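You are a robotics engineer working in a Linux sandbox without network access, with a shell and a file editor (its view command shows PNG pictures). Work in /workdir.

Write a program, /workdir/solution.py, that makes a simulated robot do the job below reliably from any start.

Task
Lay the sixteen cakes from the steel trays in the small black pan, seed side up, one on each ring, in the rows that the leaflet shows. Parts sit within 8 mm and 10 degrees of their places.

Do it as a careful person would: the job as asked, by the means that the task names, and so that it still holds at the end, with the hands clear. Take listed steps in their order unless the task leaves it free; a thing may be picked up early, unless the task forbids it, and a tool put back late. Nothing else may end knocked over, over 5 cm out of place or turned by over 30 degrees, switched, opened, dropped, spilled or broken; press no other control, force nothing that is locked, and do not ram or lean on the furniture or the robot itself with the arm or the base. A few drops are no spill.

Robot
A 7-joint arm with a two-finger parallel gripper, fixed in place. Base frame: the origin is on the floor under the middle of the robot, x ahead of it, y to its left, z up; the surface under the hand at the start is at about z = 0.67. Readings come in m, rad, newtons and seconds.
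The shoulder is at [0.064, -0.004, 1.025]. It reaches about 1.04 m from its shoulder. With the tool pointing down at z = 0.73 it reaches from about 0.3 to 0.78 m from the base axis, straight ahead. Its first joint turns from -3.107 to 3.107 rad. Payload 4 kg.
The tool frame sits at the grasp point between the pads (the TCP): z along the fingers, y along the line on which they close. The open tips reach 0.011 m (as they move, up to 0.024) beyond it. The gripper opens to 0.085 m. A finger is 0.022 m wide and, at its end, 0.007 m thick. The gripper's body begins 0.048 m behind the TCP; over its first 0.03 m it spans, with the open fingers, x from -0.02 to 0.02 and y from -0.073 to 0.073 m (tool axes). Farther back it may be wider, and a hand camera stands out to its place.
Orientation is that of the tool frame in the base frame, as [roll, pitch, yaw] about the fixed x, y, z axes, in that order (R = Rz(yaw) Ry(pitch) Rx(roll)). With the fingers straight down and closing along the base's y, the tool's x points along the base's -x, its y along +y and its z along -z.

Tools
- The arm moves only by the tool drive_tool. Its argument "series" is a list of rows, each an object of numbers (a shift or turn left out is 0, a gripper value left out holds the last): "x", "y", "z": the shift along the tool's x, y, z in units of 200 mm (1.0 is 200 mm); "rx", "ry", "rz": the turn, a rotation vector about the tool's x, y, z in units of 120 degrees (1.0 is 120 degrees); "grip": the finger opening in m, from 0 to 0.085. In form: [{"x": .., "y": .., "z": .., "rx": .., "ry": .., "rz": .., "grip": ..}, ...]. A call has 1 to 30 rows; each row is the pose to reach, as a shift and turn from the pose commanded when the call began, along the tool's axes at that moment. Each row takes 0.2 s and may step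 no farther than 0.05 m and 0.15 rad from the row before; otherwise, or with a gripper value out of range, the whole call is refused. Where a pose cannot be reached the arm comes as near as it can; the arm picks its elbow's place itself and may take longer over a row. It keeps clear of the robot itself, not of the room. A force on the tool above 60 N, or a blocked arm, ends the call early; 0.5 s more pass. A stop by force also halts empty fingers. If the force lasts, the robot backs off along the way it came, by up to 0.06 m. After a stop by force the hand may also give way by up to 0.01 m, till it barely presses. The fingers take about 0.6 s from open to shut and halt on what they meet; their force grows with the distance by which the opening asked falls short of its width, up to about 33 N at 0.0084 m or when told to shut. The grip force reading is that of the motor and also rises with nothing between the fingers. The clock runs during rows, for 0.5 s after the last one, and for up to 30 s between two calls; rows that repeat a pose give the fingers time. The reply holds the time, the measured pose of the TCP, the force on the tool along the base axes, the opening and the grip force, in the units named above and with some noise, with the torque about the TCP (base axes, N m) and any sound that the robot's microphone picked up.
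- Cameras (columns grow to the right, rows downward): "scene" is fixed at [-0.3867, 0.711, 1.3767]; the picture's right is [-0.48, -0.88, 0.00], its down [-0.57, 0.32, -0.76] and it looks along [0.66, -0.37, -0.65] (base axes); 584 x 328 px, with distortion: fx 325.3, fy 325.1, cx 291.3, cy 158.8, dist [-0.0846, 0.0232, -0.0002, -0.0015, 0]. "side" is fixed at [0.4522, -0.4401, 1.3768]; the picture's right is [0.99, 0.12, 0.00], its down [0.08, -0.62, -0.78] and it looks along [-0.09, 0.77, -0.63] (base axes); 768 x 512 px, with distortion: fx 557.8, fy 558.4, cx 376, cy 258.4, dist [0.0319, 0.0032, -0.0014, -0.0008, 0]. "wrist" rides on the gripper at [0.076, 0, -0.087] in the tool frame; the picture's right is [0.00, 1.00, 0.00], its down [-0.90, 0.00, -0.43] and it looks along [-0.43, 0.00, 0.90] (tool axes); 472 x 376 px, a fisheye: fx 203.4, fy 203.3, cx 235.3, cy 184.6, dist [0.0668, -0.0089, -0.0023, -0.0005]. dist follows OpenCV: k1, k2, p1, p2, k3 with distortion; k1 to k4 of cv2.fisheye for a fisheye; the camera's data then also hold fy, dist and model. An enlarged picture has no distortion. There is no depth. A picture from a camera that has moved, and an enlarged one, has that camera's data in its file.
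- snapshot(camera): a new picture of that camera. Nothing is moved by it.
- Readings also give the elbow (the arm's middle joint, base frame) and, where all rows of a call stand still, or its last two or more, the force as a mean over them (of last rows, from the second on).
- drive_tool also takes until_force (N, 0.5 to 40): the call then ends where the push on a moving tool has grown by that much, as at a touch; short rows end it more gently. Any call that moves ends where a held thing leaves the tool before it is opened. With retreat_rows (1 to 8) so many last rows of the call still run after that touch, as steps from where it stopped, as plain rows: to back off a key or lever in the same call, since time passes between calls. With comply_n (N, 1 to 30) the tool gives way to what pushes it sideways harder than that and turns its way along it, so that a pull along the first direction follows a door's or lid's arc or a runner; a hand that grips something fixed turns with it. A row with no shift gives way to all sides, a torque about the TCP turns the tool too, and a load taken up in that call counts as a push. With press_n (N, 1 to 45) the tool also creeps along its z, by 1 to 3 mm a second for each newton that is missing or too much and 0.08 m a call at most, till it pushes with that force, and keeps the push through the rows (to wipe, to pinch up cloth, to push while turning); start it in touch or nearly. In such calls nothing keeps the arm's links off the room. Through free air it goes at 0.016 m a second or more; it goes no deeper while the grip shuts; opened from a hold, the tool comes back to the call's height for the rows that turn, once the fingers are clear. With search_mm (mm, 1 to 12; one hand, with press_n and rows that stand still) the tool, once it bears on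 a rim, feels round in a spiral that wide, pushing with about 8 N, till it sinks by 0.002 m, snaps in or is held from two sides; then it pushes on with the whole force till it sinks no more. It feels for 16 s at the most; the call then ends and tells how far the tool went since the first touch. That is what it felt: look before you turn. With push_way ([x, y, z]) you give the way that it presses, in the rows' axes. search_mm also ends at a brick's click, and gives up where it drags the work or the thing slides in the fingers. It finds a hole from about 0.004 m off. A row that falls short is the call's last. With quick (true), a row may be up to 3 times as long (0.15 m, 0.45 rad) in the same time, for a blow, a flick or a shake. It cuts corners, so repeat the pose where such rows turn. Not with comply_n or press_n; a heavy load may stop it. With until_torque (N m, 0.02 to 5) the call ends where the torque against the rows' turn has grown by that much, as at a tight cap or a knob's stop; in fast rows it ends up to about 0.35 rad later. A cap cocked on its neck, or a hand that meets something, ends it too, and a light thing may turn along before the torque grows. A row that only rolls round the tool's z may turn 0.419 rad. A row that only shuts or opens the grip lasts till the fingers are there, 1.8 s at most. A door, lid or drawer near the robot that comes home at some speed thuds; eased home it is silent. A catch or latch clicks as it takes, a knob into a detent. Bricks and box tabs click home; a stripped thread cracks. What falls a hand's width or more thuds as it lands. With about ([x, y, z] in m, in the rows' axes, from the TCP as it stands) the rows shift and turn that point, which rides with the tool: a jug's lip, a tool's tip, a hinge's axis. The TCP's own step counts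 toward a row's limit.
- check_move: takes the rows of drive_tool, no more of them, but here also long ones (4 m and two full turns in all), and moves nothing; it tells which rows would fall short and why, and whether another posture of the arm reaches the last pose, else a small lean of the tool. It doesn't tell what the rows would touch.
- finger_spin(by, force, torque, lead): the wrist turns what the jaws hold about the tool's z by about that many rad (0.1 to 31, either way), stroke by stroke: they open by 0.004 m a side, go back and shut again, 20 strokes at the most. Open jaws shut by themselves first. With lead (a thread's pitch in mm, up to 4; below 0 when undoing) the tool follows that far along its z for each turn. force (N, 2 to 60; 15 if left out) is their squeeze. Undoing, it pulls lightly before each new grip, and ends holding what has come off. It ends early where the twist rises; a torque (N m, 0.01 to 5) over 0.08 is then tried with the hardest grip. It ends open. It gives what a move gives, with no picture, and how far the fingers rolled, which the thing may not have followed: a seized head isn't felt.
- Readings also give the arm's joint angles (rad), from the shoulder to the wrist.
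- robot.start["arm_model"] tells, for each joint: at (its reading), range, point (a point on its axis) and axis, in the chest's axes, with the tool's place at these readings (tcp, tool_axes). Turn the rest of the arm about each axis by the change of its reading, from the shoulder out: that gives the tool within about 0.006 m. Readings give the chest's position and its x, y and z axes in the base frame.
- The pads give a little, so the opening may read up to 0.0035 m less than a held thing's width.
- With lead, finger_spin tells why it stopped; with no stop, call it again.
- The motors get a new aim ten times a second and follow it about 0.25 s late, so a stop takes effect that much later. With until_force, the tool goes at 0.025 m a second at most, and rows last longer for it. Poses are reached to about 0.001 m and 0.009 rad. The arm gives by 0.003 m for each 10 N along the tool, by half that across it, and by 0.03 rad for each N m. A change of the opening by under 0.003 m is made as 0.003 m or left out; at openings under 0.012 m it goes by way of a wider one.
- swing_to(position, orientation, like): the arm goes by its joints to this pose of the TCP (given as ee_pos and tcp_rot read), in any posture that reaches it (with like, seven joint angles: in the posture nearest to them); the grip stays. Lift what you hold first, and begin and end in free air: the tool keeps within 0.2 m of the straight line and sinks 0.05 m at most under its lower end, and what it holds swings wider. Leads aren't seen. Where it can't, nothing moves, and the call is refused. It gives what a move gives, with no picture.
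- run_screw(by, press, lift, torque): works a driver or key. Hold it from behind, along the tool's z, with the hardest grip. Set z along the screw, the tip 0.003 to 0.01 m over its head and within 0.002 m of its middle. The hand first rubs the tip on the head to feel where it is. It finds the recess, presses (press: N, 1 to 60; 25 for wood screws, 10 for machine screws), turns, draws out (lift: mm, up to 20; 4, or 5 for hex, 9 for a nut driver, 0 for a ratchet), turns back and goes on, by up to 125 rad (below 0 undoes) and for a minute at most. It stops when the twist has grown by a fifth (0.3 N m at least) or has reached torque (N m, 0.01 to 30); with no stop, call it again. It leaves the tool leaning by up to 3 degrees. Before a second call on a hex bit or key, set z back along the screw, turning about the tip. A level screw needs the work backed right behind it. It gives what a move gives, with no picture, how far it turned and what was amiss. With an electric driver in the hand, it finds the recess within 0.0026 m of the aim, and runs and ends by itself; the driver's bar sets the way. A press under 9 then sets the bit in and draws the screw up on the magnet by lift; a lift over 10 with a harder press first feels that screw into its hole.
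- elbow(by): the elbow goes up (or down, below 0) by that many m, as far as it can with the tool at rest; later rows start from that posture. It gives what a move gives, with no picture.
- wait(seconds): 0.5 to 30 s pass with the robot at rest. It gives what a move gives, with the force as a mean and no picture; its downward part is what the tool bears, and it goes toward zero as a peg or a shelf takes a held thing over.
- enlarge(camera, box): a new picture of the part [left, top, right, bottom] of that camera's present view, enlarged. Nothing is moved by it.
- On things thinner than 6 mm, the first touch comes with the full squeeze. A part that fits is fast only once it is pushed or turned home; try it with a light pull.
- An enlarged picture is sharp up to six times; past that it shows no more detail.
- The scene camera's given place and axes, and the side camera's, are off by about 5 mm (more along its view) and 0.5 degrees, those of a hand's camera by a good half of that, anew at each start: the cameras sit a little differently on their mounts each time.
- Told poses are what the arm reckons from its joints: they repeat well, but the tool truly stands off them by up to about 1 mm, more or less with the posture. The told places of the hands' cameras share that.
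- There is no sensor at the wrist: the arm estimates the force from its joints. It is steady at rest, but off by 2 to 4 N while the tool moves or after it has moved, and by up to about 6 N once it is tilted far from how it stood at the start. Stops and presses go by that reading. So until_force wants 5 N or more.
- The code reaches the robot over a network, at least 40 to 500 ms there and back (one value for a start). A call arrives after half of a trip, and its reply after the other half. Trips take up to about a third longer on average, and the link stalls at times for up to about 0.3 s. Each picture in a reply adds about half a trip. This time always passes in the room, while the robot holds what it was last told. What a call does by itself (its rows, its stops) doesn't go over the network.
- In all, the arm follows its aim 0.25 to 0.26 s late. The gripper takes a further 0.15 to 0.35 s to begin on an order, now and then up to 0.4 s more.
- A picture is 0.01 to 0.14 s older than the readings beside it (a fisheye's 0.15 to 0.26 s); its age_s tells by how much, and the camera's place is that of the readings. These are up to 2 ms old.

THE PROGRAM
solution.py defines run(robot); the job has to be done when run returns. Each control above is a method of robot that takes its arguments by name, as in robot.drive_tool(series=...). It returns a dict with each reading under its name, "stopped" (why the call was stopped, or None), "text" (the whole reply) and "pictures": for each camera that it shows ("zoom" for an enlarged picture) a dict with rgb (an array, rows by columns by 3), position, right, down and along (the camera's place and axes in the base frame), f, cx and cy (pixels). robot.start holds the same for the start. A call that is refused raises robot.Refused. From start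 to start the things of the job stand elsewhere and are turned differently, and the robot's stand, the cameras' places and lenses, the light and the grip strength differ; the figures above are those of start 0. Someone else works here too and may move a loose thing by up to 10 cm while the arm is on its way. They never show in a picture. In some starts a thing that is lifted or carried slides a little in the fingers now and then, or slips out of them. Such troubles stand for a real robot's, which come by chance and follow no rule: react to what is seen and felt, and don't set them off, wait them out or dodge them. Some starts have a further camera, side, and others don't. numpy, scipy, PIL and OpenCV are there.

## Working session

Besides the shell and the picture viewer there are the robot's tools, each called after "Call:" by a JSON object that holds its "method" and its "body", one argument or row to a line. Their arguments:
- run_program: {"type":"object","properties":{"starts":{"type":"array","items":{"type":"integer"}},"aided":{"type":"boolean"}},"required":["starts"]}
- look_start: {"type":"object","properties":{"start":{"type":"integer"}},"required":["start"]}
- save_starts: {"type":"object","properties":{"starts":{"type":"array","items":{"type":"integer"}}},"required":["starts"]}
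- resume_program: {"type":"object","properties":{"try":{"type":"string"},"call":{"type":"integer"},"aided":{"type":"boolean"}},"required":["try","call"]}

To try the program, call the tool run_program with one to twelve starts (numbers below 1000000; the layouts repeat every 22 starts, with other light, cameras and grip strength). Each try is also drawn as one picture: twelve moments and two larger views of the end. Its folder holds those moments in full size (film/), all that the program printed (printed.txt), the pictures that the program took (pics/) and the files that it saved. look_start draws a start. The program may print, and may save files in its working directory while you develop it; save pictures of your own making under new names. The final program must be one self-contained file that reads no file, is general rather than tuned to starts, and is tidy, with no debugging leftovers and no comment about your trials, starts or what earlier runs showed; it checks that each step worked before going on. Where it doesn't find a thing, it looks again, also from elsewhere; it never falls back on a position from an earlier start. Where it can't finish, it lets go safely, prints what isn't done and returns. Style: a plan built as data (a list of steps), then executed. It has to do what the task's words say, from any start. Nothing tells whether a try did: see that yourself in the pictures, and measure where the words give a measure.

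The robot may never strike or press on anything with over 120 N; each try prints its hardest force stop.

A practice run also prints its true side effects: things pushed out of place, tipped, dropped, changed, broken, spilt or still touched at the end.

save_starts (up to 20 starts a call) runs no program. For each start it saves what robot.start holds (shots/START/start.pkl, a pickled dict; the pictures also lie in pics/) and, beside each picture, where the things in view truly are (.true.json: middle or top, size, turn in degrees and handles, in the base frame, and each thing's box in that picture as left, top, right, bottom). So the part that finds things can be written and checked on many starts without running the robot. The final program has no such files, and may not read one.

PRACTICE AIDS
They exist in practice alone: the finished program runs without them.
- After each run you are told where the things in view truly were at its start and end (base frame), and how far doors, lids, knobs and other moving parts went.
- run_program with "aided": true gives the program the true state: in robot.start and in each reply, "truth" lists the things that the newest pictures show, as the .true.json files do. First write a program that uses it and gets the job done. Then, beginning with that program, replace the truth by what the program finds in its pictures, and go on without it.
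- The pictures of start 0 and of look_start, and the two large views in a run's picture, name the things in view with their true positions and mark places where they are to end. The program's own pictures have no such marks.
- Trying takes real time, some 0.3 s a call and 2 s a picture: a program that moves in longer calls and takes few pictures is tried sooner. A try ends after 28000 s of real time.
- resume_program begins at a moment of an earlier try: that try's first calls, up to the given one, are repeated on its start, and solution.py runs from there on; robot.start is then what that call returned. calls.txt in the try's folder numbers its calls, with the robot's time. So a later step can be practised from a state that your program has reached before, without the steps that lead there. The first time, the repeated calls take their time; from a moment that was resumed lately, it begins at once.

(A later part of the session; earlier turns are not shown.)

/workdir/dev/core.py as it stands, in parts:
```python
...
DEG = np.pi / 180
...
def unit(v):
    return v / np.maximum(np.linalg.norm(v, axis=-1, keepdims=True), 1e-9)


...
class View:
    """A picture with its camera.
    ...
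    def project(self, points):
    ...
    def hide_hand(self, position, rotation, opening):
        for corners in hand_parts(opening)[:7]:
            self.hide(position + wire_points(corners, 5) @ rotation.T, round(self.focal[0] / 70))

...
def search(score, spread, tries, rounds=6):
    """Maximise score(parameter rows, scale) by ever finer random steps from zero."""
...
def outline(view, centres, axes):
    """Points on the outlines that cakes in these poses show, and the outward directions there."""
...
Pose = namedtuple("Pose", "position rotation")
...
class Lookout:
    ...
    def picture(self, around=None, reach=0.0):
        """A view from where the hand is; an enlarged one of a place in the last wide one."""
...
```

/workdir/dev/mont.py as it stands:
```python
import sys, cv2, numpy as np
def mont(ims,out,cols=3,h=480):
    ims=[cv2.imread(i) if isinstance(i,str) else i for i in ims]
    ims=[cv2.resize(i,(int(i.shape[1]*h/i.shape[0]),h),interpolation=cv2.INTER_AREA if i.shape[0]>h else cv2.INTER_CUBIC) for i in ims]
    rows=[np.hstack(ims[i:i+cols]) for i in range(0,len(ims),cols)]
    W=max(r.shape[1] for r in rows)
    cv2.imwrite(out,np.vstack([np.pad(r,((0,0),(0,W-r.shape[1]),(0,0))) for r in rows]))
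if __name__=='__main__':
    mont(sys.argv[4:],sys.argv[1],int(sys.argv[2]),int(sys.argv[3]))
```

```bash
            fits.append((match, cake))
        fits.sort(key=lambda fit: -fit[0])
        found = replace(kitchen, cakes=[cake for match, cake in fits if match > 0.3])
        doubtful = [cake for cake in found.cakes if cake.face is None
                    or found.without(cake).distance(cake.centre) < CAKE_RADIUS + 0.002
                    or (attempt > 1 and not kitchen.in_place(cake))]
        for cake in doubtful:
            if cake in found.cakes:
                found.cakes = self.examine(cake.centre, found.cakes)
        faint = [cake for match, cake in fits if 0.1 < match <= 0.3]
        clear = [cake for match, cake in reversed(fits) if match > 0.3]
        for cake in faint[:4 + 3 * attempt] + clear[:2 + 5 * attempt]:
            if len(found.cakes) != len(RING_GRID):
                found.cakes = self.examine(cake.centre, found.cakes)
        for cake, old in product(found.cakes, kitchen.cakes):
            if apart(cake.centre, old.centre) < 0.005 and abs(cake.axis @ old.axis) > 0.95:
                if cake.axis @ old.axis < 0 and old.votes:
                    cake.axis, cake.votes = -cake.axis, Counter()
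                cake.votes.update({face: weight / 2 for face, weight in old.votes.items()})
        kitchen.cakes = found.cakes

    def examine(self, place, cakes):
        """The cakes, with those about this place measured from three sides."""
        views = []
        for side in (120, 0, -120):
            with suppress(Trouble):
                self.look_at(place, 0.25, azimuth(place) + side * DEG, 40 * DEG)
                views.append(self.picture(place, 0.09))
        if len(views) < 2:
            return cakes
        others = [cake for cake in cakes if apart(cake.centre[:2], place[:2]) > 0.03]
        found = cakes_near(views, place, others)
        for cake in found:
            if cake.axis[2] < 0.2:
                facing = max((unit(view.origin - cake.centre) @ cake.axis for view in views), key=abs)
                cake.axis = cake.axis * np.sign(facing)
            for view in views:
                vote_face(view, cake)
        return others + found

E
cat > src/h_job.py <<'E'

# ---------------------------------------------------------------- the job

Step = namedtuple("Step", "action cake ring", defaults=[None])


def make_plan(kitchen):
    """The steps that can be told from what is known. A turned cake shows its kind only later."""
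    def order(cake):
        return -round(cake.centre[2], 3), apart(cake.centre[:2], kitchen.pan.centre)

    loose = sorted((cake for cake in kitchen.cakes if not kitchen.in_place(cake)), key=order)
    places = {cake: cake.centre for cake in kitchen.cakes}
    laying, turning = [], []
    for cake in loose:
        if not any(np.isfinite(holds(kitchen.without(cake), cake.centre[None], cake.axis[None],
                                     grip)[0].cost) for grip in GRIPS):
            for other in kitchen.cakes:
                if other in places and other not in loose and apart(other.centre, cake.centre) < 0.07:
                    laying.append(Step("set_down_flat", other))
                    del places[other]
        del places[cake]
        free = [k for k, ring in enumerate(kitchen.rings) if kitchen.rows[k // 4] == cake.face
                and all(apart(ring, place) > 2 * CAKE_RADIUS + 0.002 for place in places.values())]
        if cake.flat and free:
            # The middle of a row is filled first, so that no cake is carried over laid ones.
            aside = kitchen.pan.to_local(cake.centre)[1]
            aside = aside if kitchen.in_pan(cake) else np.clip(aside, -0.06, 0.06)
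            ring = free[np.abs(RING_GRID[free, 1] - aside).argmin()]
            laying.append(Step("lay_on_ring", cake, ring))
            places[cake] = kitchen.rings[ring]
        elif not cake.flat or kitchen.in_pan(cake):
            laying.append(Step("set_down_flat", cake))
        elif cake.face == "plain":
            turning += [Step("stand_on_edge", cake), Step("set_down_flat", cake)]
    return laying + turning


class Cook:
    """Carries out the steps. A cake is turned over in two quarter turns, with a new grip between."""

    def __init__(self, robot):
        self.arm, self.kitchen = Arm(robot), Kitchen()
        self.lookout = Lookout(self.arm, self.kitchen)
        self.load = None        # the cake in the hand, in the tool frame

    def lay_on_ring(self, step):
        others = self.kitchen.without(step.cake)
        self.carry(step.cake, ring_goals(others, step.ring), GRIPS, step.ring)

    def stand_on_edge(self, step):
        others = self.kitchen.without(step.cake)
        self.carry(step.cake, edge_goals(others, step.cake.centre), SLANTED_GRIPS)

    def set_down_flat(self, step):
        """On a tray; a cake that stands on its edge goes onto its plain face if there is a way."""
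        cake = step.cake
        goals = flat_goals(self.kitchen.without(cake), cake.centre)
        if abs(cake.axis[2]) < 0.4:
            if cake.face == "plain":
                cake.axis, cake.votes = -cake.axis, Counter()
            with suppress(NoWay):
                return self.carry(cake, goals, GRIPS)
            cake.axis, cake.votes = -cake.axis, Counter()
        return self.carry(cake, goals, GRIPS)

    def carry(self, cake, goals, grips, ring=None):
        move = plan_move(self.kitchen.without(cake), cake.centre, cake.axis, goals, grips)
        if move is None:
            raise NoWay("there is no room for the fingers")
        pick, place = move
        pick = self.pick_up(cake, pick)
        try:
            self.put_down(cake, place, ring)
        except Trouble:
            if self.arm.holding:
                self.put_down(cake, pick)
            raise

    def hover(self, pose, opening=None):
        """Go to the lowest safe place over a pose."""
        wide = opening or self.arm.opening
        end = self.kitchen.above(pose, wide, self.load)
        self.arm.raise_elbow()
        self.arm.follow(route(self.kitchen, self.arm.aim, end, wide, self.load),
                        0.8 if self.load else 1.0, opening)

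    def rise(self):
        self.arm.follow([self.kitchen.above(self.arm.aim, self.arm.opening, self.load)], pace=0.5)

    def check_held(self):
        if not self.arm.holding:
            raise Trouble("there is no cake between the fingers")

    def sight(self, cake, tolerance):
        """Measure the cake anew from close by; it has to be about where it is thought to be."""
        view = self.lookout.picture()
        centre, axis, match = fit_resting([view], cake.centre, cake.axis)
        if match < 0.22 or apart(centre, cake.centre) > tolerance:
            raise Trouble("a cake isn't seen where it should be")
        cake.centre, cake.axis = centre, axis
        face = cake.face
        vote_face(view, cake)
        if face not in (None, cake.face):
            raise Trouble(f"a cake taken for {face} looks {cake.face} from close by")
        return view

    def check_free(self, view, place):
        """No cake that isn't known may lie about the place."""
        view = view.without(self.kitchen.cakes)
        for blob in blobs([view], place, 0.1):
            if apart(blob, place) < 0.072 and fit_resting([view], blob)[2] > 0.35:
                raise Trouble("a cake has got into the way")

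    def pick_up(self, cake, hold):
        """Take and lift the cake; gives the hold as it was made."""
        self.hover(Pose(hold.centre - hold.rotation @ hold.offset, hold.rotation), hold.opening)
        self.check_free(self.sight(cake, 0.006), cake.centre)
        swivel = np.arctan2(np.cross(hold.axis, cake.axis)[2], hold.axis[:2] @ cake.axis[:2] + 0.05)
        hold = hold._replace(centre=cake.centre, axis=cake.axis,
                             rotation=turn(swivel * UP) @ hold.rotation)
        pose = Pose(hold.centre - hold.rotation @ hold.offset, hold.rotation)
        self.arm.lower(pose)
        with suppress(Trouble):     # a soft cake may stop the closing; the force tells below
            self.arm.set_opening(GRIP_HOLD)
        self.check_held()
        position, rotation = self.arm.pose
        self.load = Cake((cake.centre - position) @ rotation * (1, 0, 1), cake.axis @ rotation)
        self.kitchen.cakes.remove(cake)
        self.rise()
        self.check_held()
        return hold

    def put_down(self, cake, hold, ring=None):
        self.hover(Pose(hold.centre - hold.rotation @ self.load.centre, hold.rotation))
        self.check_held()
        view = self.lookout.picture()
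        position, rotation = self.arm.pose
        held = Cake(position + rotation @ self.load.centre, rotation @ self.load.axis)
        held.centre, held.axis = fit_held(view, held, rotation)
        self.load = Cake((held.centre - position) @ rotation, held.axis @ rotation)
        view, goal = view.without([held]), hold.centre
        if ring is not None:
            pan = fit_pan([view.without(self.kitchen.cakes)], self.kitchen.pan)
            if pan is None or apart(pan.to_world(RING_GRID[ring], goal[2]), goal) > 0.004:
                raise Trouble("the pan isn't seen where it should be")
            goal = pan.to_world(RING_GRID[ring], goal[2])
        self.check_free(view, goal)
        position = position + goal - held.centre
        tips = (hand_points(GRIP_HOLD) @ rotation[2]).min()
        position[2] = max(position[2] + 0.0005, FLOOR_Z - tips)
        self.arm.lower(Pose(position, rotation))
        self.check_held()
        self.arm.set_opening(hold.opening)
        self.load, cake.centre, cake.axis = None, goal, hold.axis
        self.kitchen.cakes.append(cake)
        self.rise()
        self.sight(cake, 0.008)

    def let_go(self):
        """After trouble: set down what is still held where the hand is, open, and rise."""
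        if self.arm.holding and self.load:
            position, rotation = self.arm.pose
            lowest = rotation[2] @ self.load.centre - cake_extent(rotation[2] @ self.load.axis)
            with suppress(Trouble):
                self.arm.lower(Pose(at_height(position, FLOOR_Z + 0.001 - lowest), rotation))
        self.load = None
        with suppress(Trouble):
            if self.arm.opening == GRIP_HOLD:
                self.arm.set_opening(GRIP_NARROW)
        with suppress(Trouble):
            self.rise()

    def execute(self, plan):
        """Do the steps up to the first trouble; tells how many of them worked."""
        done = 0
        for step in plan:
            try:
                getattr(self, step.action)(step)
                done += 1
            except NoWay as reason:
                print(f"{step.action} is put off: {reason}")
            except Trouble as trouble:
                print(f"{step.action} failed: {trouble}")
                self.let_go()
                break
        return done


def run(robot):
    cook = Cook(robot)
    kitchen = cook.kitchen
    laid = fruitless = 0
    for _ in range(MOST_ROUNDS):
        try:
            cook.lookout.survey(fruitless)
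            laid = sum(map(kitchen.in_place, kitchen.cakes))
            plan = make_plan(kitchen)
        except Trouble as trouble:
            print(f"looking round failed: {trouble}")
            plan = []
        if laid == len(RING_GRID):
            print("Done: all sixteen cakes lie on their rings, seed side up.")
            return
        fruitless = 0 if cook.execute(plan) else fruitless + 1
        if fruitless > MOST_FRUITLESS_ROUNDS:
            break
    cook.let_go()
    print(f"Not done: {len(RING_GRID) - laid} rings were last seen without their cake.")
E
python3 - <<'E'
import re
s=open('/workdir/src/a_head.py').read()
s=s.replace('''from dataclasses import dataclass, field
''','''from contextlib import suppress
from dataclasses import dataclass, field, replace
from functools import lru_cache
''').replace('import least_squares, linear_sum_assignment','import least_squares')
s=s.replace('''CAMERA_PLACE = np.array([0.076, 0.0, -0.087])
''','''CAMERA_PLACE = np.array([0.076, 0.0, -0.087])
CAMERA_SIGHT = np.array([-0.225, 0.0, 0.974])       # the middle of what the fingers leave in view
''').replace('''0.059, 0.045
''','''0.059, 0.045

MOST_ROUNDS, MOST_FRUITLESS_ROUNDS = 40, 6
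''').replace('''felt."""

''','''felt."""


class NoWay(Exception):
    """A step can't be begun as things lie; nothing has moved."""

''',1)
s=s.replace('''def wrap(angle):''','''def angle_between(a, b):
    return np.arccos(np.clip(np.sum(a * b, -1), -1, 1))


def wrap(angle):''').replace("np.arccos(np.clip(axis[2], -1, 1))","angle_between(UP, axis)[..., None]")
open('/workdir/src/a_head.py','w').write(s)
s=open('/workdir/src/d_dish.py').read()
s=s.replace('def seek_tray(views,','def seek_tray(view,').replace("    view = min(views, key=lambda view: apart(view.origin[:2], pan.to_world(middle)[:2]))\n","").replace('if best > 0.5 else','if best > 0.66 else')
open('/workdir/src/d_dish.py','w').write(s)
E
cat > dev/wrap.py <<'E'


# ======== development recorder
import pickle as _pk, sys as _sys, time as _time, traceback as _tb, builtins as _bi
_run = run
_LOG = []; _REC = []
def _log(*a): _LOG.append(' '.join(str(x) for x in a))
def print(*a): _log('PRINT', *a); _OUT.append(f'#{len(_REC)} ' + ' '.join(map(str, a))[:150])
_OUT = []
class _Rec:
    def __init__(s, r): s._r = r; s.start = r.start; s.Refused = r.Refused
    def __getattr__(s, n):
        f = getattr(s._r, n)
        def g(**k):
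            try: rep = f(**k)
            except s.Refused as e:
                _REC.append(dict(name=n, args=k, refused=str(e))); _log('#%d' % len(_REC), n, 'REFUSED', e); raise
            d = {a: b for a, b in rep.items() if a != 'pictures'}; d['pictures'] = {c: dict(p) for c, p in (rep.get('pictures') or {}).items()}
            _REC.append(dict(name=n, args=k, reply=d))
            if 'ee_pos' in rep: _log('#%d' % len(_REC), n, len(k.get('series', ())), 't', rep['clock'], rep['ee_pos'], 'F', rep['ft_force'], 'o', rep['opening'], 'gf', rep['grasp_force'], 'q', np.round(rep['joint angles'], 2).tolist(), rep['stopped'] or '', rep.get('sound', ''))
            else: _log('#%d' % len(_REC), n)
            return rep
        return g
def _spy(name, show):
    f = globals()[name]
    def g(*a, **k):
        t = _time.process_time(); r = f(*a, **k); _log('   ', name, show(r, *a), '%.1fs' % (_time.process_time() - t)); return r
    globals()[name] = g
_mm = lambda v: np.round(np.asarray(v) * 1e3, 1).tolist()
_spy('fit_resting', lambda r, v, near, *a: (_mm(r[0]), 'moved', _mm(r[0] - near), np.round(r[1], 2).tolist(), 'match %.2f' % r[2]))
_spy('fit_held', lambda r, v, c, R: (_mm((r[0] - c.centre) @ R), '%.1f deg' % (angle_between(r[1], c.axis) / DEG)))
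_spy('fit_pan', lambda r, v, p: r and (_mm(r.centre), 'moved', _mm(r.centre - p.centre), '%.2f' % (r.yaw / DEG)))
_spy('seek_pan', lambda r, *a: (_mm(r[0].centre), '%.1f' % (r[0].yaw / DEG), '%.2f' % r[1]))
_spy('seek_tray', lambda r, *a: r and (_mm(r.centre), '%.1f' % (r.yaw / DEG)))
_spy('read_rows', lambda r, *a: r and (_mm(r[0].centre), '%.1f' % (r[0].yaw / DEG), r[1]))
_spy('fit_mount', lambda r, *a: r is not None and (_mm(r[:3]), np.round(r[3:] / DEG, 2).tolist()))
_spy('face_marks', lambda r, v, c, a: r and (np.round(r, 4).tolist(), 'px %.2f' % (v.pixel_size(c) * 1e3)))
_spy('cakes_near', lambda r, *a: [(_mm(c.centre), np.round(c.axis, 2).tolist()) for c in r])
_spy('plan_move', lambda r, *a: r and [('%.1f' % h.cost, _mm(h.centre), 'tilt %.0f' % (np.arcsin(h.rotation[2, 0]) / DEG), 'rel %.0f' % (wrap(np.arctan2(h.rotation[1, 0], h.rotation[0, 0]) - azimuth(h.centre)) / DEG), h.opening) for h in r])
_spy('make_plan', lambda r, k: (len(k.cakes), [(s.action, s.cake.face, s.ring) for s in r]))
def run(robot):
    _LOG.clear(); _REC.clear(); _OUT.clear(); t = _time.process_time()
    try: _run(_Rec(robot))
    except Exception: _log(_tb.format_exc()); _OUT.append(_tb.format_exc()[-900:])
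    st = {a: b for a, b in robot.start.items() if a != 'pictures'}
    _pk.dump(dict(start=st, calls=_REC), open('rec.pkl', 'wb'))
    open('log.txt', 'w').write('\n'.join(_LOG) + '\n')
    _bi.print('\n'.join(_OUT)[-1200:], '| calls', len(_REC), 'cpu %.0f' % (_time.process_time() - t))
E
cat > dev/build.sh <<'E'
#!/bin/sh
# build.sh [dev]
cd /workdir && cat src/*.py > dev/core.py && cp dev/core.py solution.py
[ "$1" = dev ] && cat dev/wrap.py >> solution.py
[ -n "$2" ] && cat $2 >> solution.py
python3 -c "import solution" && wc -l solution.py
E
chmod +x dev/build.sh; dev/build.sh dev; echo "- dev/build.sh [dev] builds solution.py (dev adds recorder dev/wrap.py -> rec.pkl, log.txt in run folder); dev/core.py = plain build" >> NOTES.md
```

```text
1461 solution.py
```

Call:
{"method": "run_program", "body": {
  "starts": [3],
  "aided": true
}}

```text
start 3: the program ran to its end; ended at 2237 s after 987 calls; force stops 0; side effects: basin was pushed out of place; picture: runs/008_start3/film.png
truly, at the start (base frame, m): red stamped cake middle [0.118, 0.641, 0.683], turned 1.0 degrees; red stamped cake middle [0.543, 0.163, 0.683], turned -144.0 degrees; red stamped cake middle [0.68, 0.238, 0.683], turned -65.0 degrees; red stamped cake middle [0.159, 0.795, 0.683], turned -10.0 degrees; black sesame cake middle [0.581, 0.22, 0.683], turned 171.0 degrees; black sesame cake middle [0.071, 0.594, 0.683], turned -35.0 degrees; black sesame cake middle [0.717, 0.294, 0.683], turned -122.0 degrees; black sesame cake middle [0.111, 0.746, 0.683], turned 156.0 degrees; golden sesame cake middle [0.015, 0.649, 0.683], turned -135.0 degrees; golden sesame cake middle [0.646, 0.181, 0.683], turned -132.0 degrees; golden sesame cake middle [0.213, 0.74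, 0.683], turned 13.0 degrees; golden sesame cake middle [0.652, 0.336, 0.683], turned 26.0 degrees; golden sesame cake middle [0.608, 0.121, 0.683], turned -36.0 degrees; golden sesame cake middle [0.063, 0.699, 0.683], turned 98.0 degrees; golden sesame cake middle [0.616, 0.278, 0.683], turned -132.0 degrees; golden sesame cake middle [0.166, 0.693, 0.683], turned 45.0 degrees
truly, at the end (base frame, m): red stamped cake middle [0.384, 0.556, 0.683], turned -6.0 degrees; red stamped cake middle [0.443, 0.496, 0.683], turned -85.0 degrees; red stamped cake middle [0.503, 0.438, 0.683], turned -15.0 degrees; red stamped cake middle [0.326, 0.614, 0.683], turned -70.0 degrees; black sesame cake middle [0.396, 0.45, 0.683], turned -159.0 degrees; black sesame cake middle [0.337, 0.51, 0.683], turned 25.0 degrees; black sesame cake middle [0.456, 0.389, 0.683], turned -61.0 degrees; black sesame cake middle [0.277, 0.568, 0.683], turned 133.0 degrees; golden sesame cake middle [0.184, 0.474, 0.683], turned -136.0 degrees; golden sesame cake middle [0.363, 0.297, 0.683], turned 165.0 degrees; golden sesame cake middle [0.242, 0.415, 0.683], turned 136.0 degrees; golden sesame cake middle [0.409, 0.344, 0.683], turned -179.0 degrees; golden sesame cake middle [0.303, 0.356, 0.683], turned -6.0 degrees; golden sesame cake middle [0.231, 0.522, 0.683], turned 87.0 degrees; golden sesame cake middle [0.35, 0.403, 0.683], turned -91.0 degrees; golden sesame cake middle [0.29, 0.462, 0.683], turned 28.0 degrees
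s
#120 lay_on_ring failed: a move was stopped: stopped in row 8: the held thing left the tool; the commanded pose is now the measured one
#196 set_down_flat is put off: there is no room for the fingers
#196 set_down_flat is put off: there is no room for the fingers
#198 set_down_flat failed: a cake isn't seen where it should be
#384 stand_on_edge failed: a cake isn't seen where it should be
#449 set_down_flat failed: a cake isn't seen where it should be
#548 stand_on_edge failed: no free way for the hand
#600 set_down_flat failed: a cake isn't seen where it should be
#654 stand_on_edge failed: no free way for the hand
#706 set_down_flat failed: a cake isn't seen where it should be
#745 stand_on_edge failed: a cake isn't seen where it should be
#806 set_down_flat is put off: there is no room for the fingers
#806 set_down_flat is put off: there is no room for the fingers
#806 set_down_flat is put off: there is no room for the fingers
#808 set_down_flat failed: a cake isn't seen where it should be
#897 set_down_flat failed: a cake isn't seen where it should be
#973 set_down_flat failed: a cake isn't seen where it should be
#987 Done: all sixteen cakes lie on their rings, seed side up. | calls 987 cpu 268
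```

View /workdir/runs/008_start3/film.png

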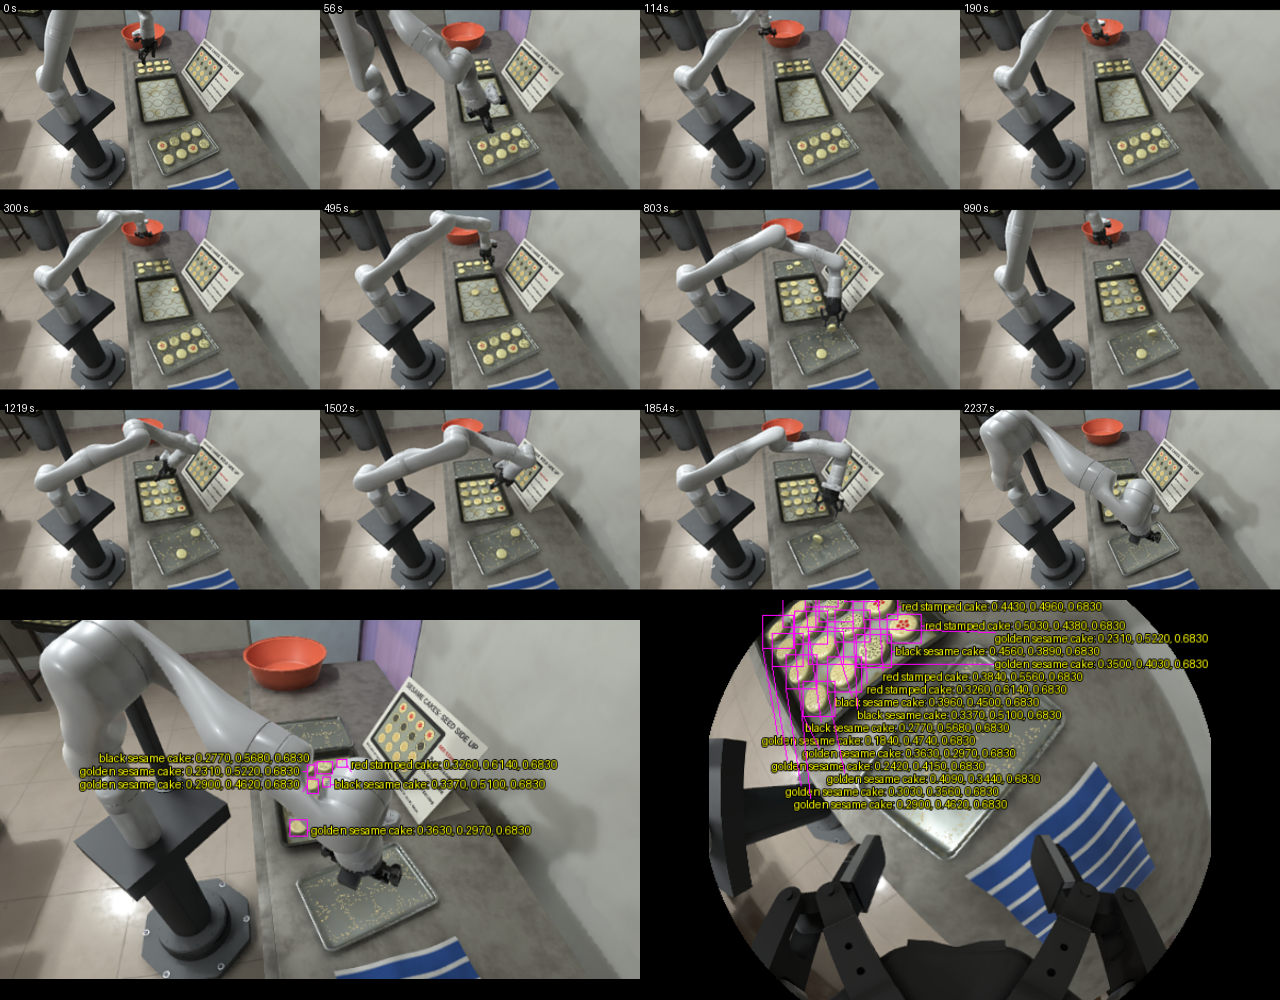

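```bash
cd /workdir && wc -l src/*; cat runs/008_start3/printed.txt | head -8 | cut -c1-200; grep -v drive_tool runs/008_start3/log.txt | head -120 | cut -c1-190
```

```text
  189 src/a_head.py
  138 src/b_view.py
  191 src/c_cake.py
  161 src/d_dish.py
  255 src/e_plan.py
   98 src/f_arm.py
  172 src/g_look.py
  209 src/h_job.py
 1413 total
s
#120 lay_on_ring failed: a move was stopped: stopped in row 8: the held thing left the tool; the commanded pose is now the measured one
#196 set_down_flat is put off: there is no room for the fingers
#196 set_down_flat is put off: there is no room for the fingers
#198 set_down_flat failed: a cake isn't seen where it should be
#384 stand_on_edge failed: a cake isn't seen where it should be
#449 set_down_flat failed: a cake isn't seen where it should be
#548 stand_on_edge failed: no free way for the hand
#2 swing_to 0 t 8.7 [0.2107, 0.392, 1.0803] F [-0.7, 0.0, -0.3] o 0.0852 gf 0.1 q [1.23, 0.02, 0.03, 1.79, -0.0, 0.98, 0.01]  
#3 snapshot
    seek_pan ([343.9, 454.0], '45.0', '0.98') 0.3s
#5 snapshot
    read_rows ([491.3, 641.8], '54.6', ['red', 'black', 'golden', 'golden']) 0.3s
#7 snapshot
#9 snapshot
#11 snapshot
#13 snapshot
#15 snapshot
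    seek_pan ([341.4, 454.0], '45.0', '0.93') 0.1s
    seek_pan ([341.4, 454.0], '45.0', '0.93') 0.0s
    seek_pan ([343.9, 454.0], '45.0', '0.91') 0.0s
    seek_pan ([341.4, 456.5], '45.0', '0.80') 0.0s
    seek_pan ([343.9, 456.5], '45.0', '0.88') 0.0s
    seek_pan ([341.4, 456.5], '45.0', '0.89') 0.0s
    fit_mount ([1.6, -2.2, 3.4], [-0.01, -0.18, -0.02]) 0.3s
#16 elbow 0 t 36.1 [0.2448, 0.4808, 0.7813] F [-0.5, -0.8, 1.1] o 0.0852 gf 0.0 q [1.64, 0.92, 0.16, 1.56, 0.61, 0.92, -2.23]  
#18 snapshot
    seek_pan ([343.9, 456.5], '45.0', '0.96') 0.1s
    fit_pan ([343.8, 455.6], 'moved', [-0.1, -0.9], '45.22') 0.0s
#20 snapshot
    seek_tray ([116.4, 692.8], '44.6') 0.2s
#21 enlarge
#22 enlarge
#24 snapshot
    seek_tray ([628.0, 227.2], '57.7') 0.2s
#25 enlarge
#26 enlarge
    fit_resting ([680.1, 236.8, 683.0], 'moved', [-1.6, -0.8, 0.0], [0.0, 0.0, 1.0], 'match 0.78') 0.0s
    face_marks ([0.4062, 0.124, 0.0577], 'px 0.58') 0.0s
    fit_resting ([168.2, 692.8, 683.0], 'moved', [-1.5, -0.8, 0.0], [0.0, 0.0, 1.0], 'match 0.76') 0.0s
    face_marks ([0.0, 0.0404, 0.0328], 'px 0.56') 0.0s
    fit_resting ([160.4, 794.8, 683.0], 'moved', [-1.3, -0.7, 0.0], [0.0, 0.0, 1.0], 'match 0.79') 0.0s
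    face_marks ([0.4056, 0.1238, 0.0578], 'px 0.57') 0.0s
    fit_resting ([214.3, 740.5, 683.0], 'moved', [-1.4, -1.1, 0.0], [0.0, 0.0, 1.0], 'match 0.77') 0.0s
    face_marks ([0.0, 0.0408, 0.0347], 'px 0.58') 0.0s
    fit_resting ([609.1, 119.8, 683.0], 'moved', [-0.7, 0.3, 0.0], [0.0, 0.0, 1.0], 'match 0.72') 0.0s
    face_marks ([0.0, 0.0358, 0.0287], 'px 0.51') 0.0s
    fit_resting ([616.8, 277.4, 683.0], 'moved', [-1.0, -0.2, 0.0], [0.0, 0.0, 1.0], 'match 0.79') 0.0s
    face_marks ([0.0, 0.0368, 0.0299], 'px 0.57') 0.0s
    fit_resting ([543.7, 162.5, 683.0], 'moved', [-0.1, -1.0, 0.0], [0.0, 0.0, 1.0], 'match 0.78') 0.0s
    face_marks ([0.373, 0.0988, 0.036], 'px 0.51') 0.0s
    fit_resting ([119.5, 641.0, 683.0], 'moved', [-2.3, -0.6, 0.0], [0.0, 0.0, 1.0], 'match 0.79') 0.0s
    face_marks ([0.3888, 0.1038, 0.0403], 'px 0.51') 0.0s
    fit_resting ([717.3, 293.0, 683.0], 'moved', [-0.5, -0.6, 0.0], [0.0, 0.0, 1.0], 'match 0.80') 0.0s
    face_marks ([0.0, 0.1878, 0.0135], 'px 0.61') 0.0s
    fit_resting ([646.5, 180.7, 683.0], 'moved', [-1.3, -0.9, 0.0], [0.0, 0.0, 1.0], 'match 0.80') 0.0s
    face_marks ([0.0, 0.0034, 0.003], 'px 0.50') 0.0s
    fit_resting ([112.6, 745.8, 683.0], 'moved', [-1.1, 0.2, 0.0], [0.0, 0.0, 1.0], 'match 0.80') 0.0s
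    face_marks ([0.0, 0.0051, 0.0032], 'px 0.55') 0.0s
    fit_resting ([64.4, 698.8, 683.0], 'moved', [-1.4, -0.8, 0.0], [0.0, 0.0, 1.0], 'match 0.80') 0.0s
    face_marks ([0.0, 0.0393, 0.0295], 'px 0.50') 0.0s
    fit_resting ([652.6, 335.3, 683.0], 'moved', [-1.2, 1.7, 0.0], [0.0, 0.0, 1.0], 'match 0.81') 0.0s
    face_marks ([0.0, 0.0037, 0.0026], 'px 0.61') 0.0s
    fit_resting ([582.0, 219.2, 683.0], 'moved', [-1.8, -0.4, 0.0], [0.0, 0.0, 1.0], 'match 0.80') 0.0s
    face_marks ([0.0, 0.1596, 0.0115], 'px 0.50') 0.0s
    fit_resting ([72.7, 593.8, 683.0], 'moved', [-1.1, -1.8, 0.0], [0.0, 0.0, 1.0], 'match 0.77') 0.0s
    face_marks ([0.0, 0.0043, 0.0036], 'px 0.53') 0.0s
    fit_resting ([-64.0, 976.9, 683.0], 'moved', [-1.8, -12.7, 0.0], [0.0, 0.0, 1.0], 'match 0.28') 0.0s
    face_marks None 0.0s
    fit_resting ([-93.2, 899.7, 683.0], 'moved', [-12.9, 0.2, 0.0], [0.0, 0.0, 1.0], 'match 0.34') 0.0s
    face_marks None 0.0s
    fit_resting ([-71.2, 931.8, 683.0], 'moved', [-3.0, 8.2, 0.0], [0.0, 0.0, 1.0], 'match 0.42') 0.0s
    face_marks None 0.0s
    fit_resting ([-136.0, 853.3, 683.0], 'moved', [-7.8, 1.7, 0.0], [0.0, 0.0, 1.0], 'match 0.33') 0.0s
    face_marks None 0.0s
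    fit_resting ([-66.7, 941.7, 683.0], 'moved', [-4.4, -17.9, 0.0], [0.0, 0.0, 1.0], 'match 0.35') 0.0s
    face_marks None 0.0s
    fit_resting ([17.1, 648.7, 683.0], 'moved', [-0.6, -0.9, 0.0], [0.0, 0.0, 1.0], 'match 0.73') 0.0s
    face_marks ([0.0, 0.0563, 0.0365], 'px 0.52') 0.0s
    fit_resting ([-195.2, 835.4, 683.0], 'moved', [-5.0, 1.8, 0.0], [0.0, 0.0, 1.0], 'match 0.22') 0.0s
    face_marks None 0.0s
    fit_resting ([-248.7, 842.2, 683.0], 'moved', [-0.5, 6.6, 0.0], [0.0, 0.0, 1.0], 'match 0.30') 0.0s
    face_marks None 0.0s
#27 elbow 0 t 55.8 [0.5686, 0.1711, 0.9108] F [1.2, 1.1, 1.9] o 0.0852 gf 0.2 q [0.05, 0.51, -0.24, 1.74, -0.12, 0.61, 0.64]  
#29 snapshot
#30 enlarge
#32 snapshot
#33 enlarge
#35 snapshot
#36 enlarge
    cakes_near [] 4.7s
#38 snapshot
#39 enlarge
#41 snapshot
#42 enlarge
#44 snapshot
#45 enlarge
    cakes_near [([-135.5, 876.8, 726.7], [-0.5, 0.8, 0.33])] 4.2s
    face_marks None 0.0s
    face_marks None 0.0s
    face_marks None 0.0s
#47 snapshot
#48 enlarge
#49 elbow 0 t 98.5 [-0.0786, 0.7921, 0.8167] F [-1.1, -1.5, 0.5] o 0.0852 gf 0.1 q [1.61, 1.22, -0.13, 0.6, -0.17, 1.0, 0.76]  
#51 snapshot
#52 enlarge
#54 snapshot
#55 enlarge
    cakes_near [([-172.3, 851.9, 731.9], [-0.43, 0.83, 0.35])] 3.0s
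    face_marks None 0.0s
    face_marks None 0.0s
    face_marks None 0.0s
#57 snapshot
#58 enlarge
#59 elbow 0 t 117.3 [-0.2005, 0.7736, 0.8168] F [0.3, -0.8, -0.2] o 0.0852 gf 0.0 q [1.74, 1.21, -0.37, 0.65, 0.23, 0.89, 0.27]  
#61 snapshot
#62 enlarge
#64 snapshot
#65 enlarge
    fit_resting ([-301.4, 855.7, 719.0], 'moved', [-4.0, 0.9, 0.0], [0.17, 0.99, 0.0], 'match 0.31') 0.0s
    fit_resting ([-264.7, 855.7, 700.0], 'moved', [-6.5, 2.3, 0.0], [-0.05, 1.0, 0.0], 'match 0.20') 0.0s
    fit_resting ([-258.9, 839.9, 719.0], 'moved', [-1.0, 1.7, 0.0], [0.17, 0.99, 0.0], 'match 0.27') 0.0s
    fit_resting ([-294.7, 856.3, 719.0], 'moved', [-5.6, -0.1, 0.0], [0.45, 0.89, 0.0], 'match 0.27') 0.0s
    cakes_near [([-297.4, 854.8, 709.7], [0.19, 0.97, 0.14])] 6.7s
    face_marks None 0.0s
    face_marks None 0.0s
    face_marks None 0.0s
#67 snapshot
```

```bash
cd /workdir && cat > dev/rp.py <<'E'
"""replay helpers: python3 dev/rp.py RUN n1 n2 ... -> v/a.png"""
import sys,pickle,re,glob; sys.path.insert(0,'/workdir/dev')
from core import *
import core
from mont import mont
np.set_printoptions(suppress=True,linewidth=200,precision=3)
class Run:
    def __init__(s,name):
        s.dir=glob.glob(f'/workdir/runs/{name}')[0]; d=pickle.load(open(s.dir+'/rec.pkl','rb')); s.calls=[None]+d['calls']; s.start=d['start']; s.log=open(s.dir+'/log.txt').read()
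        m=re.findall(r'fit_mount (\(.*\))',s.log); m=eval(m[-1]) if m else ([0]*3,[0]*3); s.mount=np.r_[np.array(m[0])/1e3,np.array(m[1])*DEG]
        s.pics=[n for n,c in enumerate(s.calls) if c and c.get('reply',{}).get('pictures')]
        s.cast=None; s.cast=s.view(s.pics[2]).cast
    def reading(s,n):
        while 'ee_pos' not in s.calls[n].get('reply',{}): n-=1
        return s.calls[n]['reply']
    def pose(s,n):
        r=s.reading(n); return Pose(np.array(r['ee_pos']),Rotation.from_euler('xyz',r['tcp_rot']).as_matrix())
    def view(s,n):
        v=View(list(s.calls[n]['reply']['pictures'].values())[0],s.mount,s.cast); v.hide_hand(*s.pose(n),s.reading(n)['opening']); return v
    def truth(s,n): return s.calls[n]['reply'].get('truth') or []
    def draw(s,n,cakes=(),k=2):
        v=s.view(n); im=cv2.resize(v.picture['rgb'][...,::-1].copy(),None,fx=k,fy=k,interpolation=cv2.INTER_CUBIC)
        for c,a in cakes:
            for p in v.project(outline(v,np.array(c)[None],unit(np.array(a,float))[None])[0][0]): cv2.circle(im,tuple(np.round((p+.5)*k-.5).astype(int).tolist()),1,(255,0,255),-1)
        cv2.putText(im,str(n),(8,34),0,1.1,(0,255,0),2); return im
    def fits(s,n):
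        t=re.search(r'^#%d .*\n((?:[^#].*\n)*)'%n,s.log,re.M).group(1)
        return [(np.array(eval(x)[0])/1e3,eval(x)[3]) for x in re.findall(r'fit_resting (\(.*\))',t)]
if __name__=='__main__':
    r=Run(sys.argv[1]); ns=list(map(int,sys.argv[2:])); mont([r.draw(n,r.fits(n)) for n in ns],'/workdir/v/a.png',3 if len(ns)!=4 else 2,400 if len(ns)>4 or len(ns)==3 else 520)
E
cat > dev/lg.sh <<'E'
#!/bin/sh
# lg.sh RUN from to
awk -v a=$2 -v b=$3 '/^#/{n=substr($1,2)+0} n>=a&&n<=b' /workdir/runs/$1/log.txt | sed 's/drive_tool/dt/; s/, /,/g; s/ 0.0s$//' | cut -c1-${4:-210}
E
chmod +x dev/lg.sh; dev/lg.sh 008_start3 114 123; echo; dev/lg.sh 008_start3 372 384; echo; dev/lg.sh 008_start3 446 449; dev/lg.sh 008_start3 541 548; dev/lg.sh 008_start3 743 745
```

```text
#114 dt 7 t 223.3 [0.3856,0.5623,0.7865] F [-0.4,-1.1,0.3] o 0.0664 gf 0.0 q [0.88,1.1,-0.44,0.96,0.43,1.16,0.04]  
#115 snapshot
    fit_resting ([386.1,562.5,683.0],'moved',[2.1,7.5,0.0],[0.0,0.0,1.0],'match 0.58')
    face_marks ([0.3366,0.0743,0.0272],'px 0.99')
    plan_move [('0.4',[168.2,692.8,683.0],'tilt 0','rel 4',0.066),('0.0',[290.7,461.7,683.0],'tilt 0','rel 2',0.066)] 0.2s
#116 dt 9 t 226.8 [0.1681,0.6931,0.785] F [-1.0,-0.8,0.7] o 0.0664 gf 0.0 q [1.32,1.26,-0.43,0.56,0.42,1.37,-0.06]  
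#117 snapshot
    fit_resting ([167.8,691.9,683.0],'moved',[-0.5,-0.9,0.0],[0.0,0.0,1.0],'match 0.41')
    face_marks ([0.0,0.0185,0.0112],'px 0.99')
#118 dt 10 t 232.1 [0.1683,0.6916,0.6957] F [-1.4,0.1,1.5] o 0.0664 gf 0.2 q [1.31,1.38,-0.44,0.6,0.47,1.23,-0.08]  
#119 dt 2 t 233.8 [0.168,0.6918,0.6973] F [-1.6,0.1,3.0] o 0.0472 gf 4.5 q [1.31,1.37,-0.44,0.6,0.47,1.23,-0.08]  
#120 dt 8 t 236.5 [0.1686,0.6916,0.7891] F [-1.9,-0.7,-1.1] o 0.048 gf 0.1 q [1.31,1.25,-0.45,0.58,0.44,1.37,-0.06] stopped in row 8: the held thing left the tool; the commanded pose is now the measured one 
PRINT lay_on_ring failed: a move was stopped: stopped in row 8: the held thing left the tool; the commanded pose is now the measured one
#121 dt 2 t 238.3 [0.1685,0.6916,0.7891] F [-1.8,-0.8,-1.3] o 0.0592 gf 0.0 q [1.31,1.25,-0.45,0.58,0.44,1.37,-0.06]  
#122 dt 4 t 240.0 [0.1685,0.6916,0.7891] F [-1.9,-0.8,-1.3] o 0.0592 gf 0.0 q [1.31,1.25,-0.45,0.58,0.44,1.37,-0.06]  
#123 dt 11 t 243.2 [0.3799,0.5624,0.9935] F [-0.1,1.3,0.5] o 0.0852 gf 0.1 q [1.05,0.5,-0.14,1.56,0.53,0.56,-0.75]  

#372 snapshot
    fit_resting ([93.0,668.5,683.0],'moved',[1.2,-0.8,0.0],[0.0,0.0,1.0],'match 0.46')
    face_marks ([0.0,0.0863,0.0099],'px 0.85')
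    plan_move [('0.8',[652.3,335.5,683.0],'tilt 52','rel 66',0.066),('0.5',[631.1,304.9,700.0],'tilt -38','rel 92',0.066)] 0.2s
#373 elbow 0 t 786.2 [0.1009,0.6668,0.7422] F [-1.6,-0.2,0.2] o 0.066 gf 0.1 q [1.09,1.35,-0.14,0.85,-0.8,1.26,2.13]  
#374 dt 18 t 790.6 [0.6534,0.3259,0.7429] F [-0.6,0.4,0.8] o 0.066 gf 0.0 q [0.15,1.25,0.04,1.11,-1.13,1.11,2.24]  
#375 snapshot
    fit_resting ([652.9,336.1,683.0],'moved',[0.6,0.6,0.0],[0.0,0.0,1.0],'match 0.74')
    face_marks ([0.0,0.0071,0.0037],'px 0.85')
#376 dt 7 t 794.2 [0.6532,0.3269,0.6976] F [1.0,0.3,1.4] o 0.066 gf 0.0 q [0.14,1.34,0.02,1.07,-1.13,1.08,2.28]  
#377 dt 2 t 795.9 [0.654,0.3267,0.6984] F [1.4,-0.7,2.9] o 0.0468 gf 4.9 q [0.14,1.34,0.02,1.07,-1.13,1.08,2.28]  
#378 dt 6 t 798.0 [0.6536,0.3274,0.7454] F [-0.6,-0.2,0.8] o 0.0468 gf 4.2 q [0.15,1.24,0.04,1.12,-1.13,1.1,2.24]  
#379 dt 20 t 802.9 [0.6228,0.318,0.7563] F [-1.3,-0.3,0.3] o 0.0468 gf 4.6 q [1.07,1.35,0.84,0.86,-0.18,1.24,1.43]  
#380 snapshot
    fit_held ([0.0,0.0,0.0],'0.0 deg')
#381 dt 7 t 806.5 [0.6236,0.3176,0.7103] F [-1.0,0.1,0.6] o 0.0468 gf 4.5 q [1.06,1.42,0.82,0.84,-0.19,1.19,1.39]  
#382 dt 2 t 808.3 [0.6235,0.3176,0.7103] F [-1.0,0.0,0.8] o 0.0664 gf 0.0 q [1.06,1.42,0.82,0.84,-0.19,1.19,1.39]  
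#383 dt 6 t 810.4 [0.6233,0.3173,0.7677] F [-0.8,0.0,-0.1] o 0.0664 gf 0.2 q [1.07,1.33,0.85,0.86,-0.18,1.25,1.44]  
#384 snapshot
    fit_resting ([639.4,306.9,700.0],'moved',[8.3,2.0,0.0],[-0.52,0.85,0.0],'match 0.62')
PRINT stand_on_edge failed: a cake isn't seen where it should be

#446 enlarge
    fit_resting ([184.8,473.8,683.0],'moved',[-0.2,0.1,0.0],[0.0,0.0,1.0],'match 0.84')
    cakes_near [([184.8,473.8,683.0],[0.0,0.0,1.0]),([186.7,474.0,705.8],[-0.06,-0.58,0.81])] 1.9s
    face_marks ([0.0,0.0572,0.0429],'px 0.44')
    face_marks ([0.0,0.041,0.0349],'px 0.44')
    face_marks ([0.0,0.0436,0.0372],'px 0.44')
    face_marks ([0.0,0.0524,0.0291],'px 0.40')
    face_marks ([0.0,0.04,0.0348],'px 0.40')
    face_marks ([0.0,0.0393,0.0337],'px 0.40')
    make_plan (22,[('set_down_flat','golden',None),('set_down_flat','golden',None),('set_down_flat','golden',None),('set_down_flat','golden',None),('set_down_flat','golden',None),('set_down_flat','golden',None)
    plan_move [('1.4',[223.3,517.0,721.7],'tilt -35','rel 118',0.066),('0.0',[74.6,590.5,683.0],'tilt 0','rel -3',0.066)] 0.4s
#447 dt 30 t 966.5 [0.1974,0.5243,0.7947] F [-1.2,0.1,2.0] o 0.0664 gf 0.1 q [1.24,1.13,-0.56,1.02,0.72,1.54,0.76]  
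#448 dt 8 t 969.1 [0.2152,0.5189,0.7942] F [-1.0,0.4,-0.2] o 0.0664 gf 0.1 q [1.34,1.04,-0.54,1.39,1.09,1.37,0.98]  
#449 snapshot
    fit_resting ([207.6,520.6,721.7],'moved',[-15.7,3.6,0.0],[-0.58,0.17,0.79],'match 0.29')
PRINT set_down_flat failed: a cake isn't seen where it should be
#541 dt 30 t 1168.8 [0.1029,0.6639,0.7511] F [0.4,-1.2,-1.4] o 0.0468 gf 4.3 q [0.92,1.16,-0.6,1.36,-0.22,0.5,1.5]  
#542 dt 7 t 1171.1 [0.1,0.6672,0.7448] F [-1.6,0.0,-1.9] o 0.0468 gf 4.3 q [0.91,1.46,-0.74,0.83,-0.16,1.13,1.86]  
#543 snapshot
    fit_held ([-5.3,-0.0,7.2],'10.4 deg')
#544 dt 6 t 1174.4 [0.1013,0.6668,0.7062] F [-0.1,-0.6,-0.9] o 0.0468 gf 3.6 q [0.92,1.52,-0.74,0.79,-0.15,1.13,1.9]  
#545 dt 2 t 1176.1 [0.1014,0.6669,0.7065] F [-0.2,-0.6,-0.6] o 0.0664 gf 0.0 q [0.92,1.52,-0.74,0.79,-0.15,1.13,1.9]  
#546 dt 5 t 1178.0 [0.1016,0.6666,0.7429] F [-0.4,-0.4,-1.6] o 0.0664 gf 0.0 q [0.9,1.46,-0.74,0.83,-0.16,1.14,1.86]  
#547 snapshot
    fit_resting ([91.9,667.5,683.0],'moved',[1.6,-2.3,0.0],[0.0,0.0,1.0],'match 0.56')
    face_marks ([0.0,0.0862,0.0099],'px 0.85')
    plan_move [('0.8',[646.0,180.7,683.0],'tilt 48','rel -92',0.066),('0.1',[593.4,247.1,700.0],'tilt -42','rel -105',0.066)] 0.2s
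#548 elbow 0 t 1181.8 [0.1017,0.6667,0.7428] F [-1.2,-0.8,-1.1] o 0.0664 gf 0.1 q [1.05,1.37,-0.26,0.84,-0.68,1.23,2.09]  
PRINT stand_on_edge failed: no free way for the hand
#743 dt 2 t 1645.6 [0.5975,0.2223,0.7113] F [-0.4,-0.7,-0.1] o 0.0664 gf 0.0 q [-0.29,1.28,-0.65,1.32,-0.13,0.78,-1.27]  
#744 dt 6 t 1647.7 [0.5978,0.2225,0.7673] F [0.7,-0.5,-0.5] o 0.0664 gf 0.1 q [-0.3,1.18,-0.68,1.35,-0.14,0.84,-1.33]  
#745 snapshot
    fit_resting ([590.9,234.8,700.0],'moved',[-2.4,-12.2,0.0],[0.01,-1.0,0.0],'match 0.71')
PRINT stand_on_edge failed: a cake isn't seen where it should be
```

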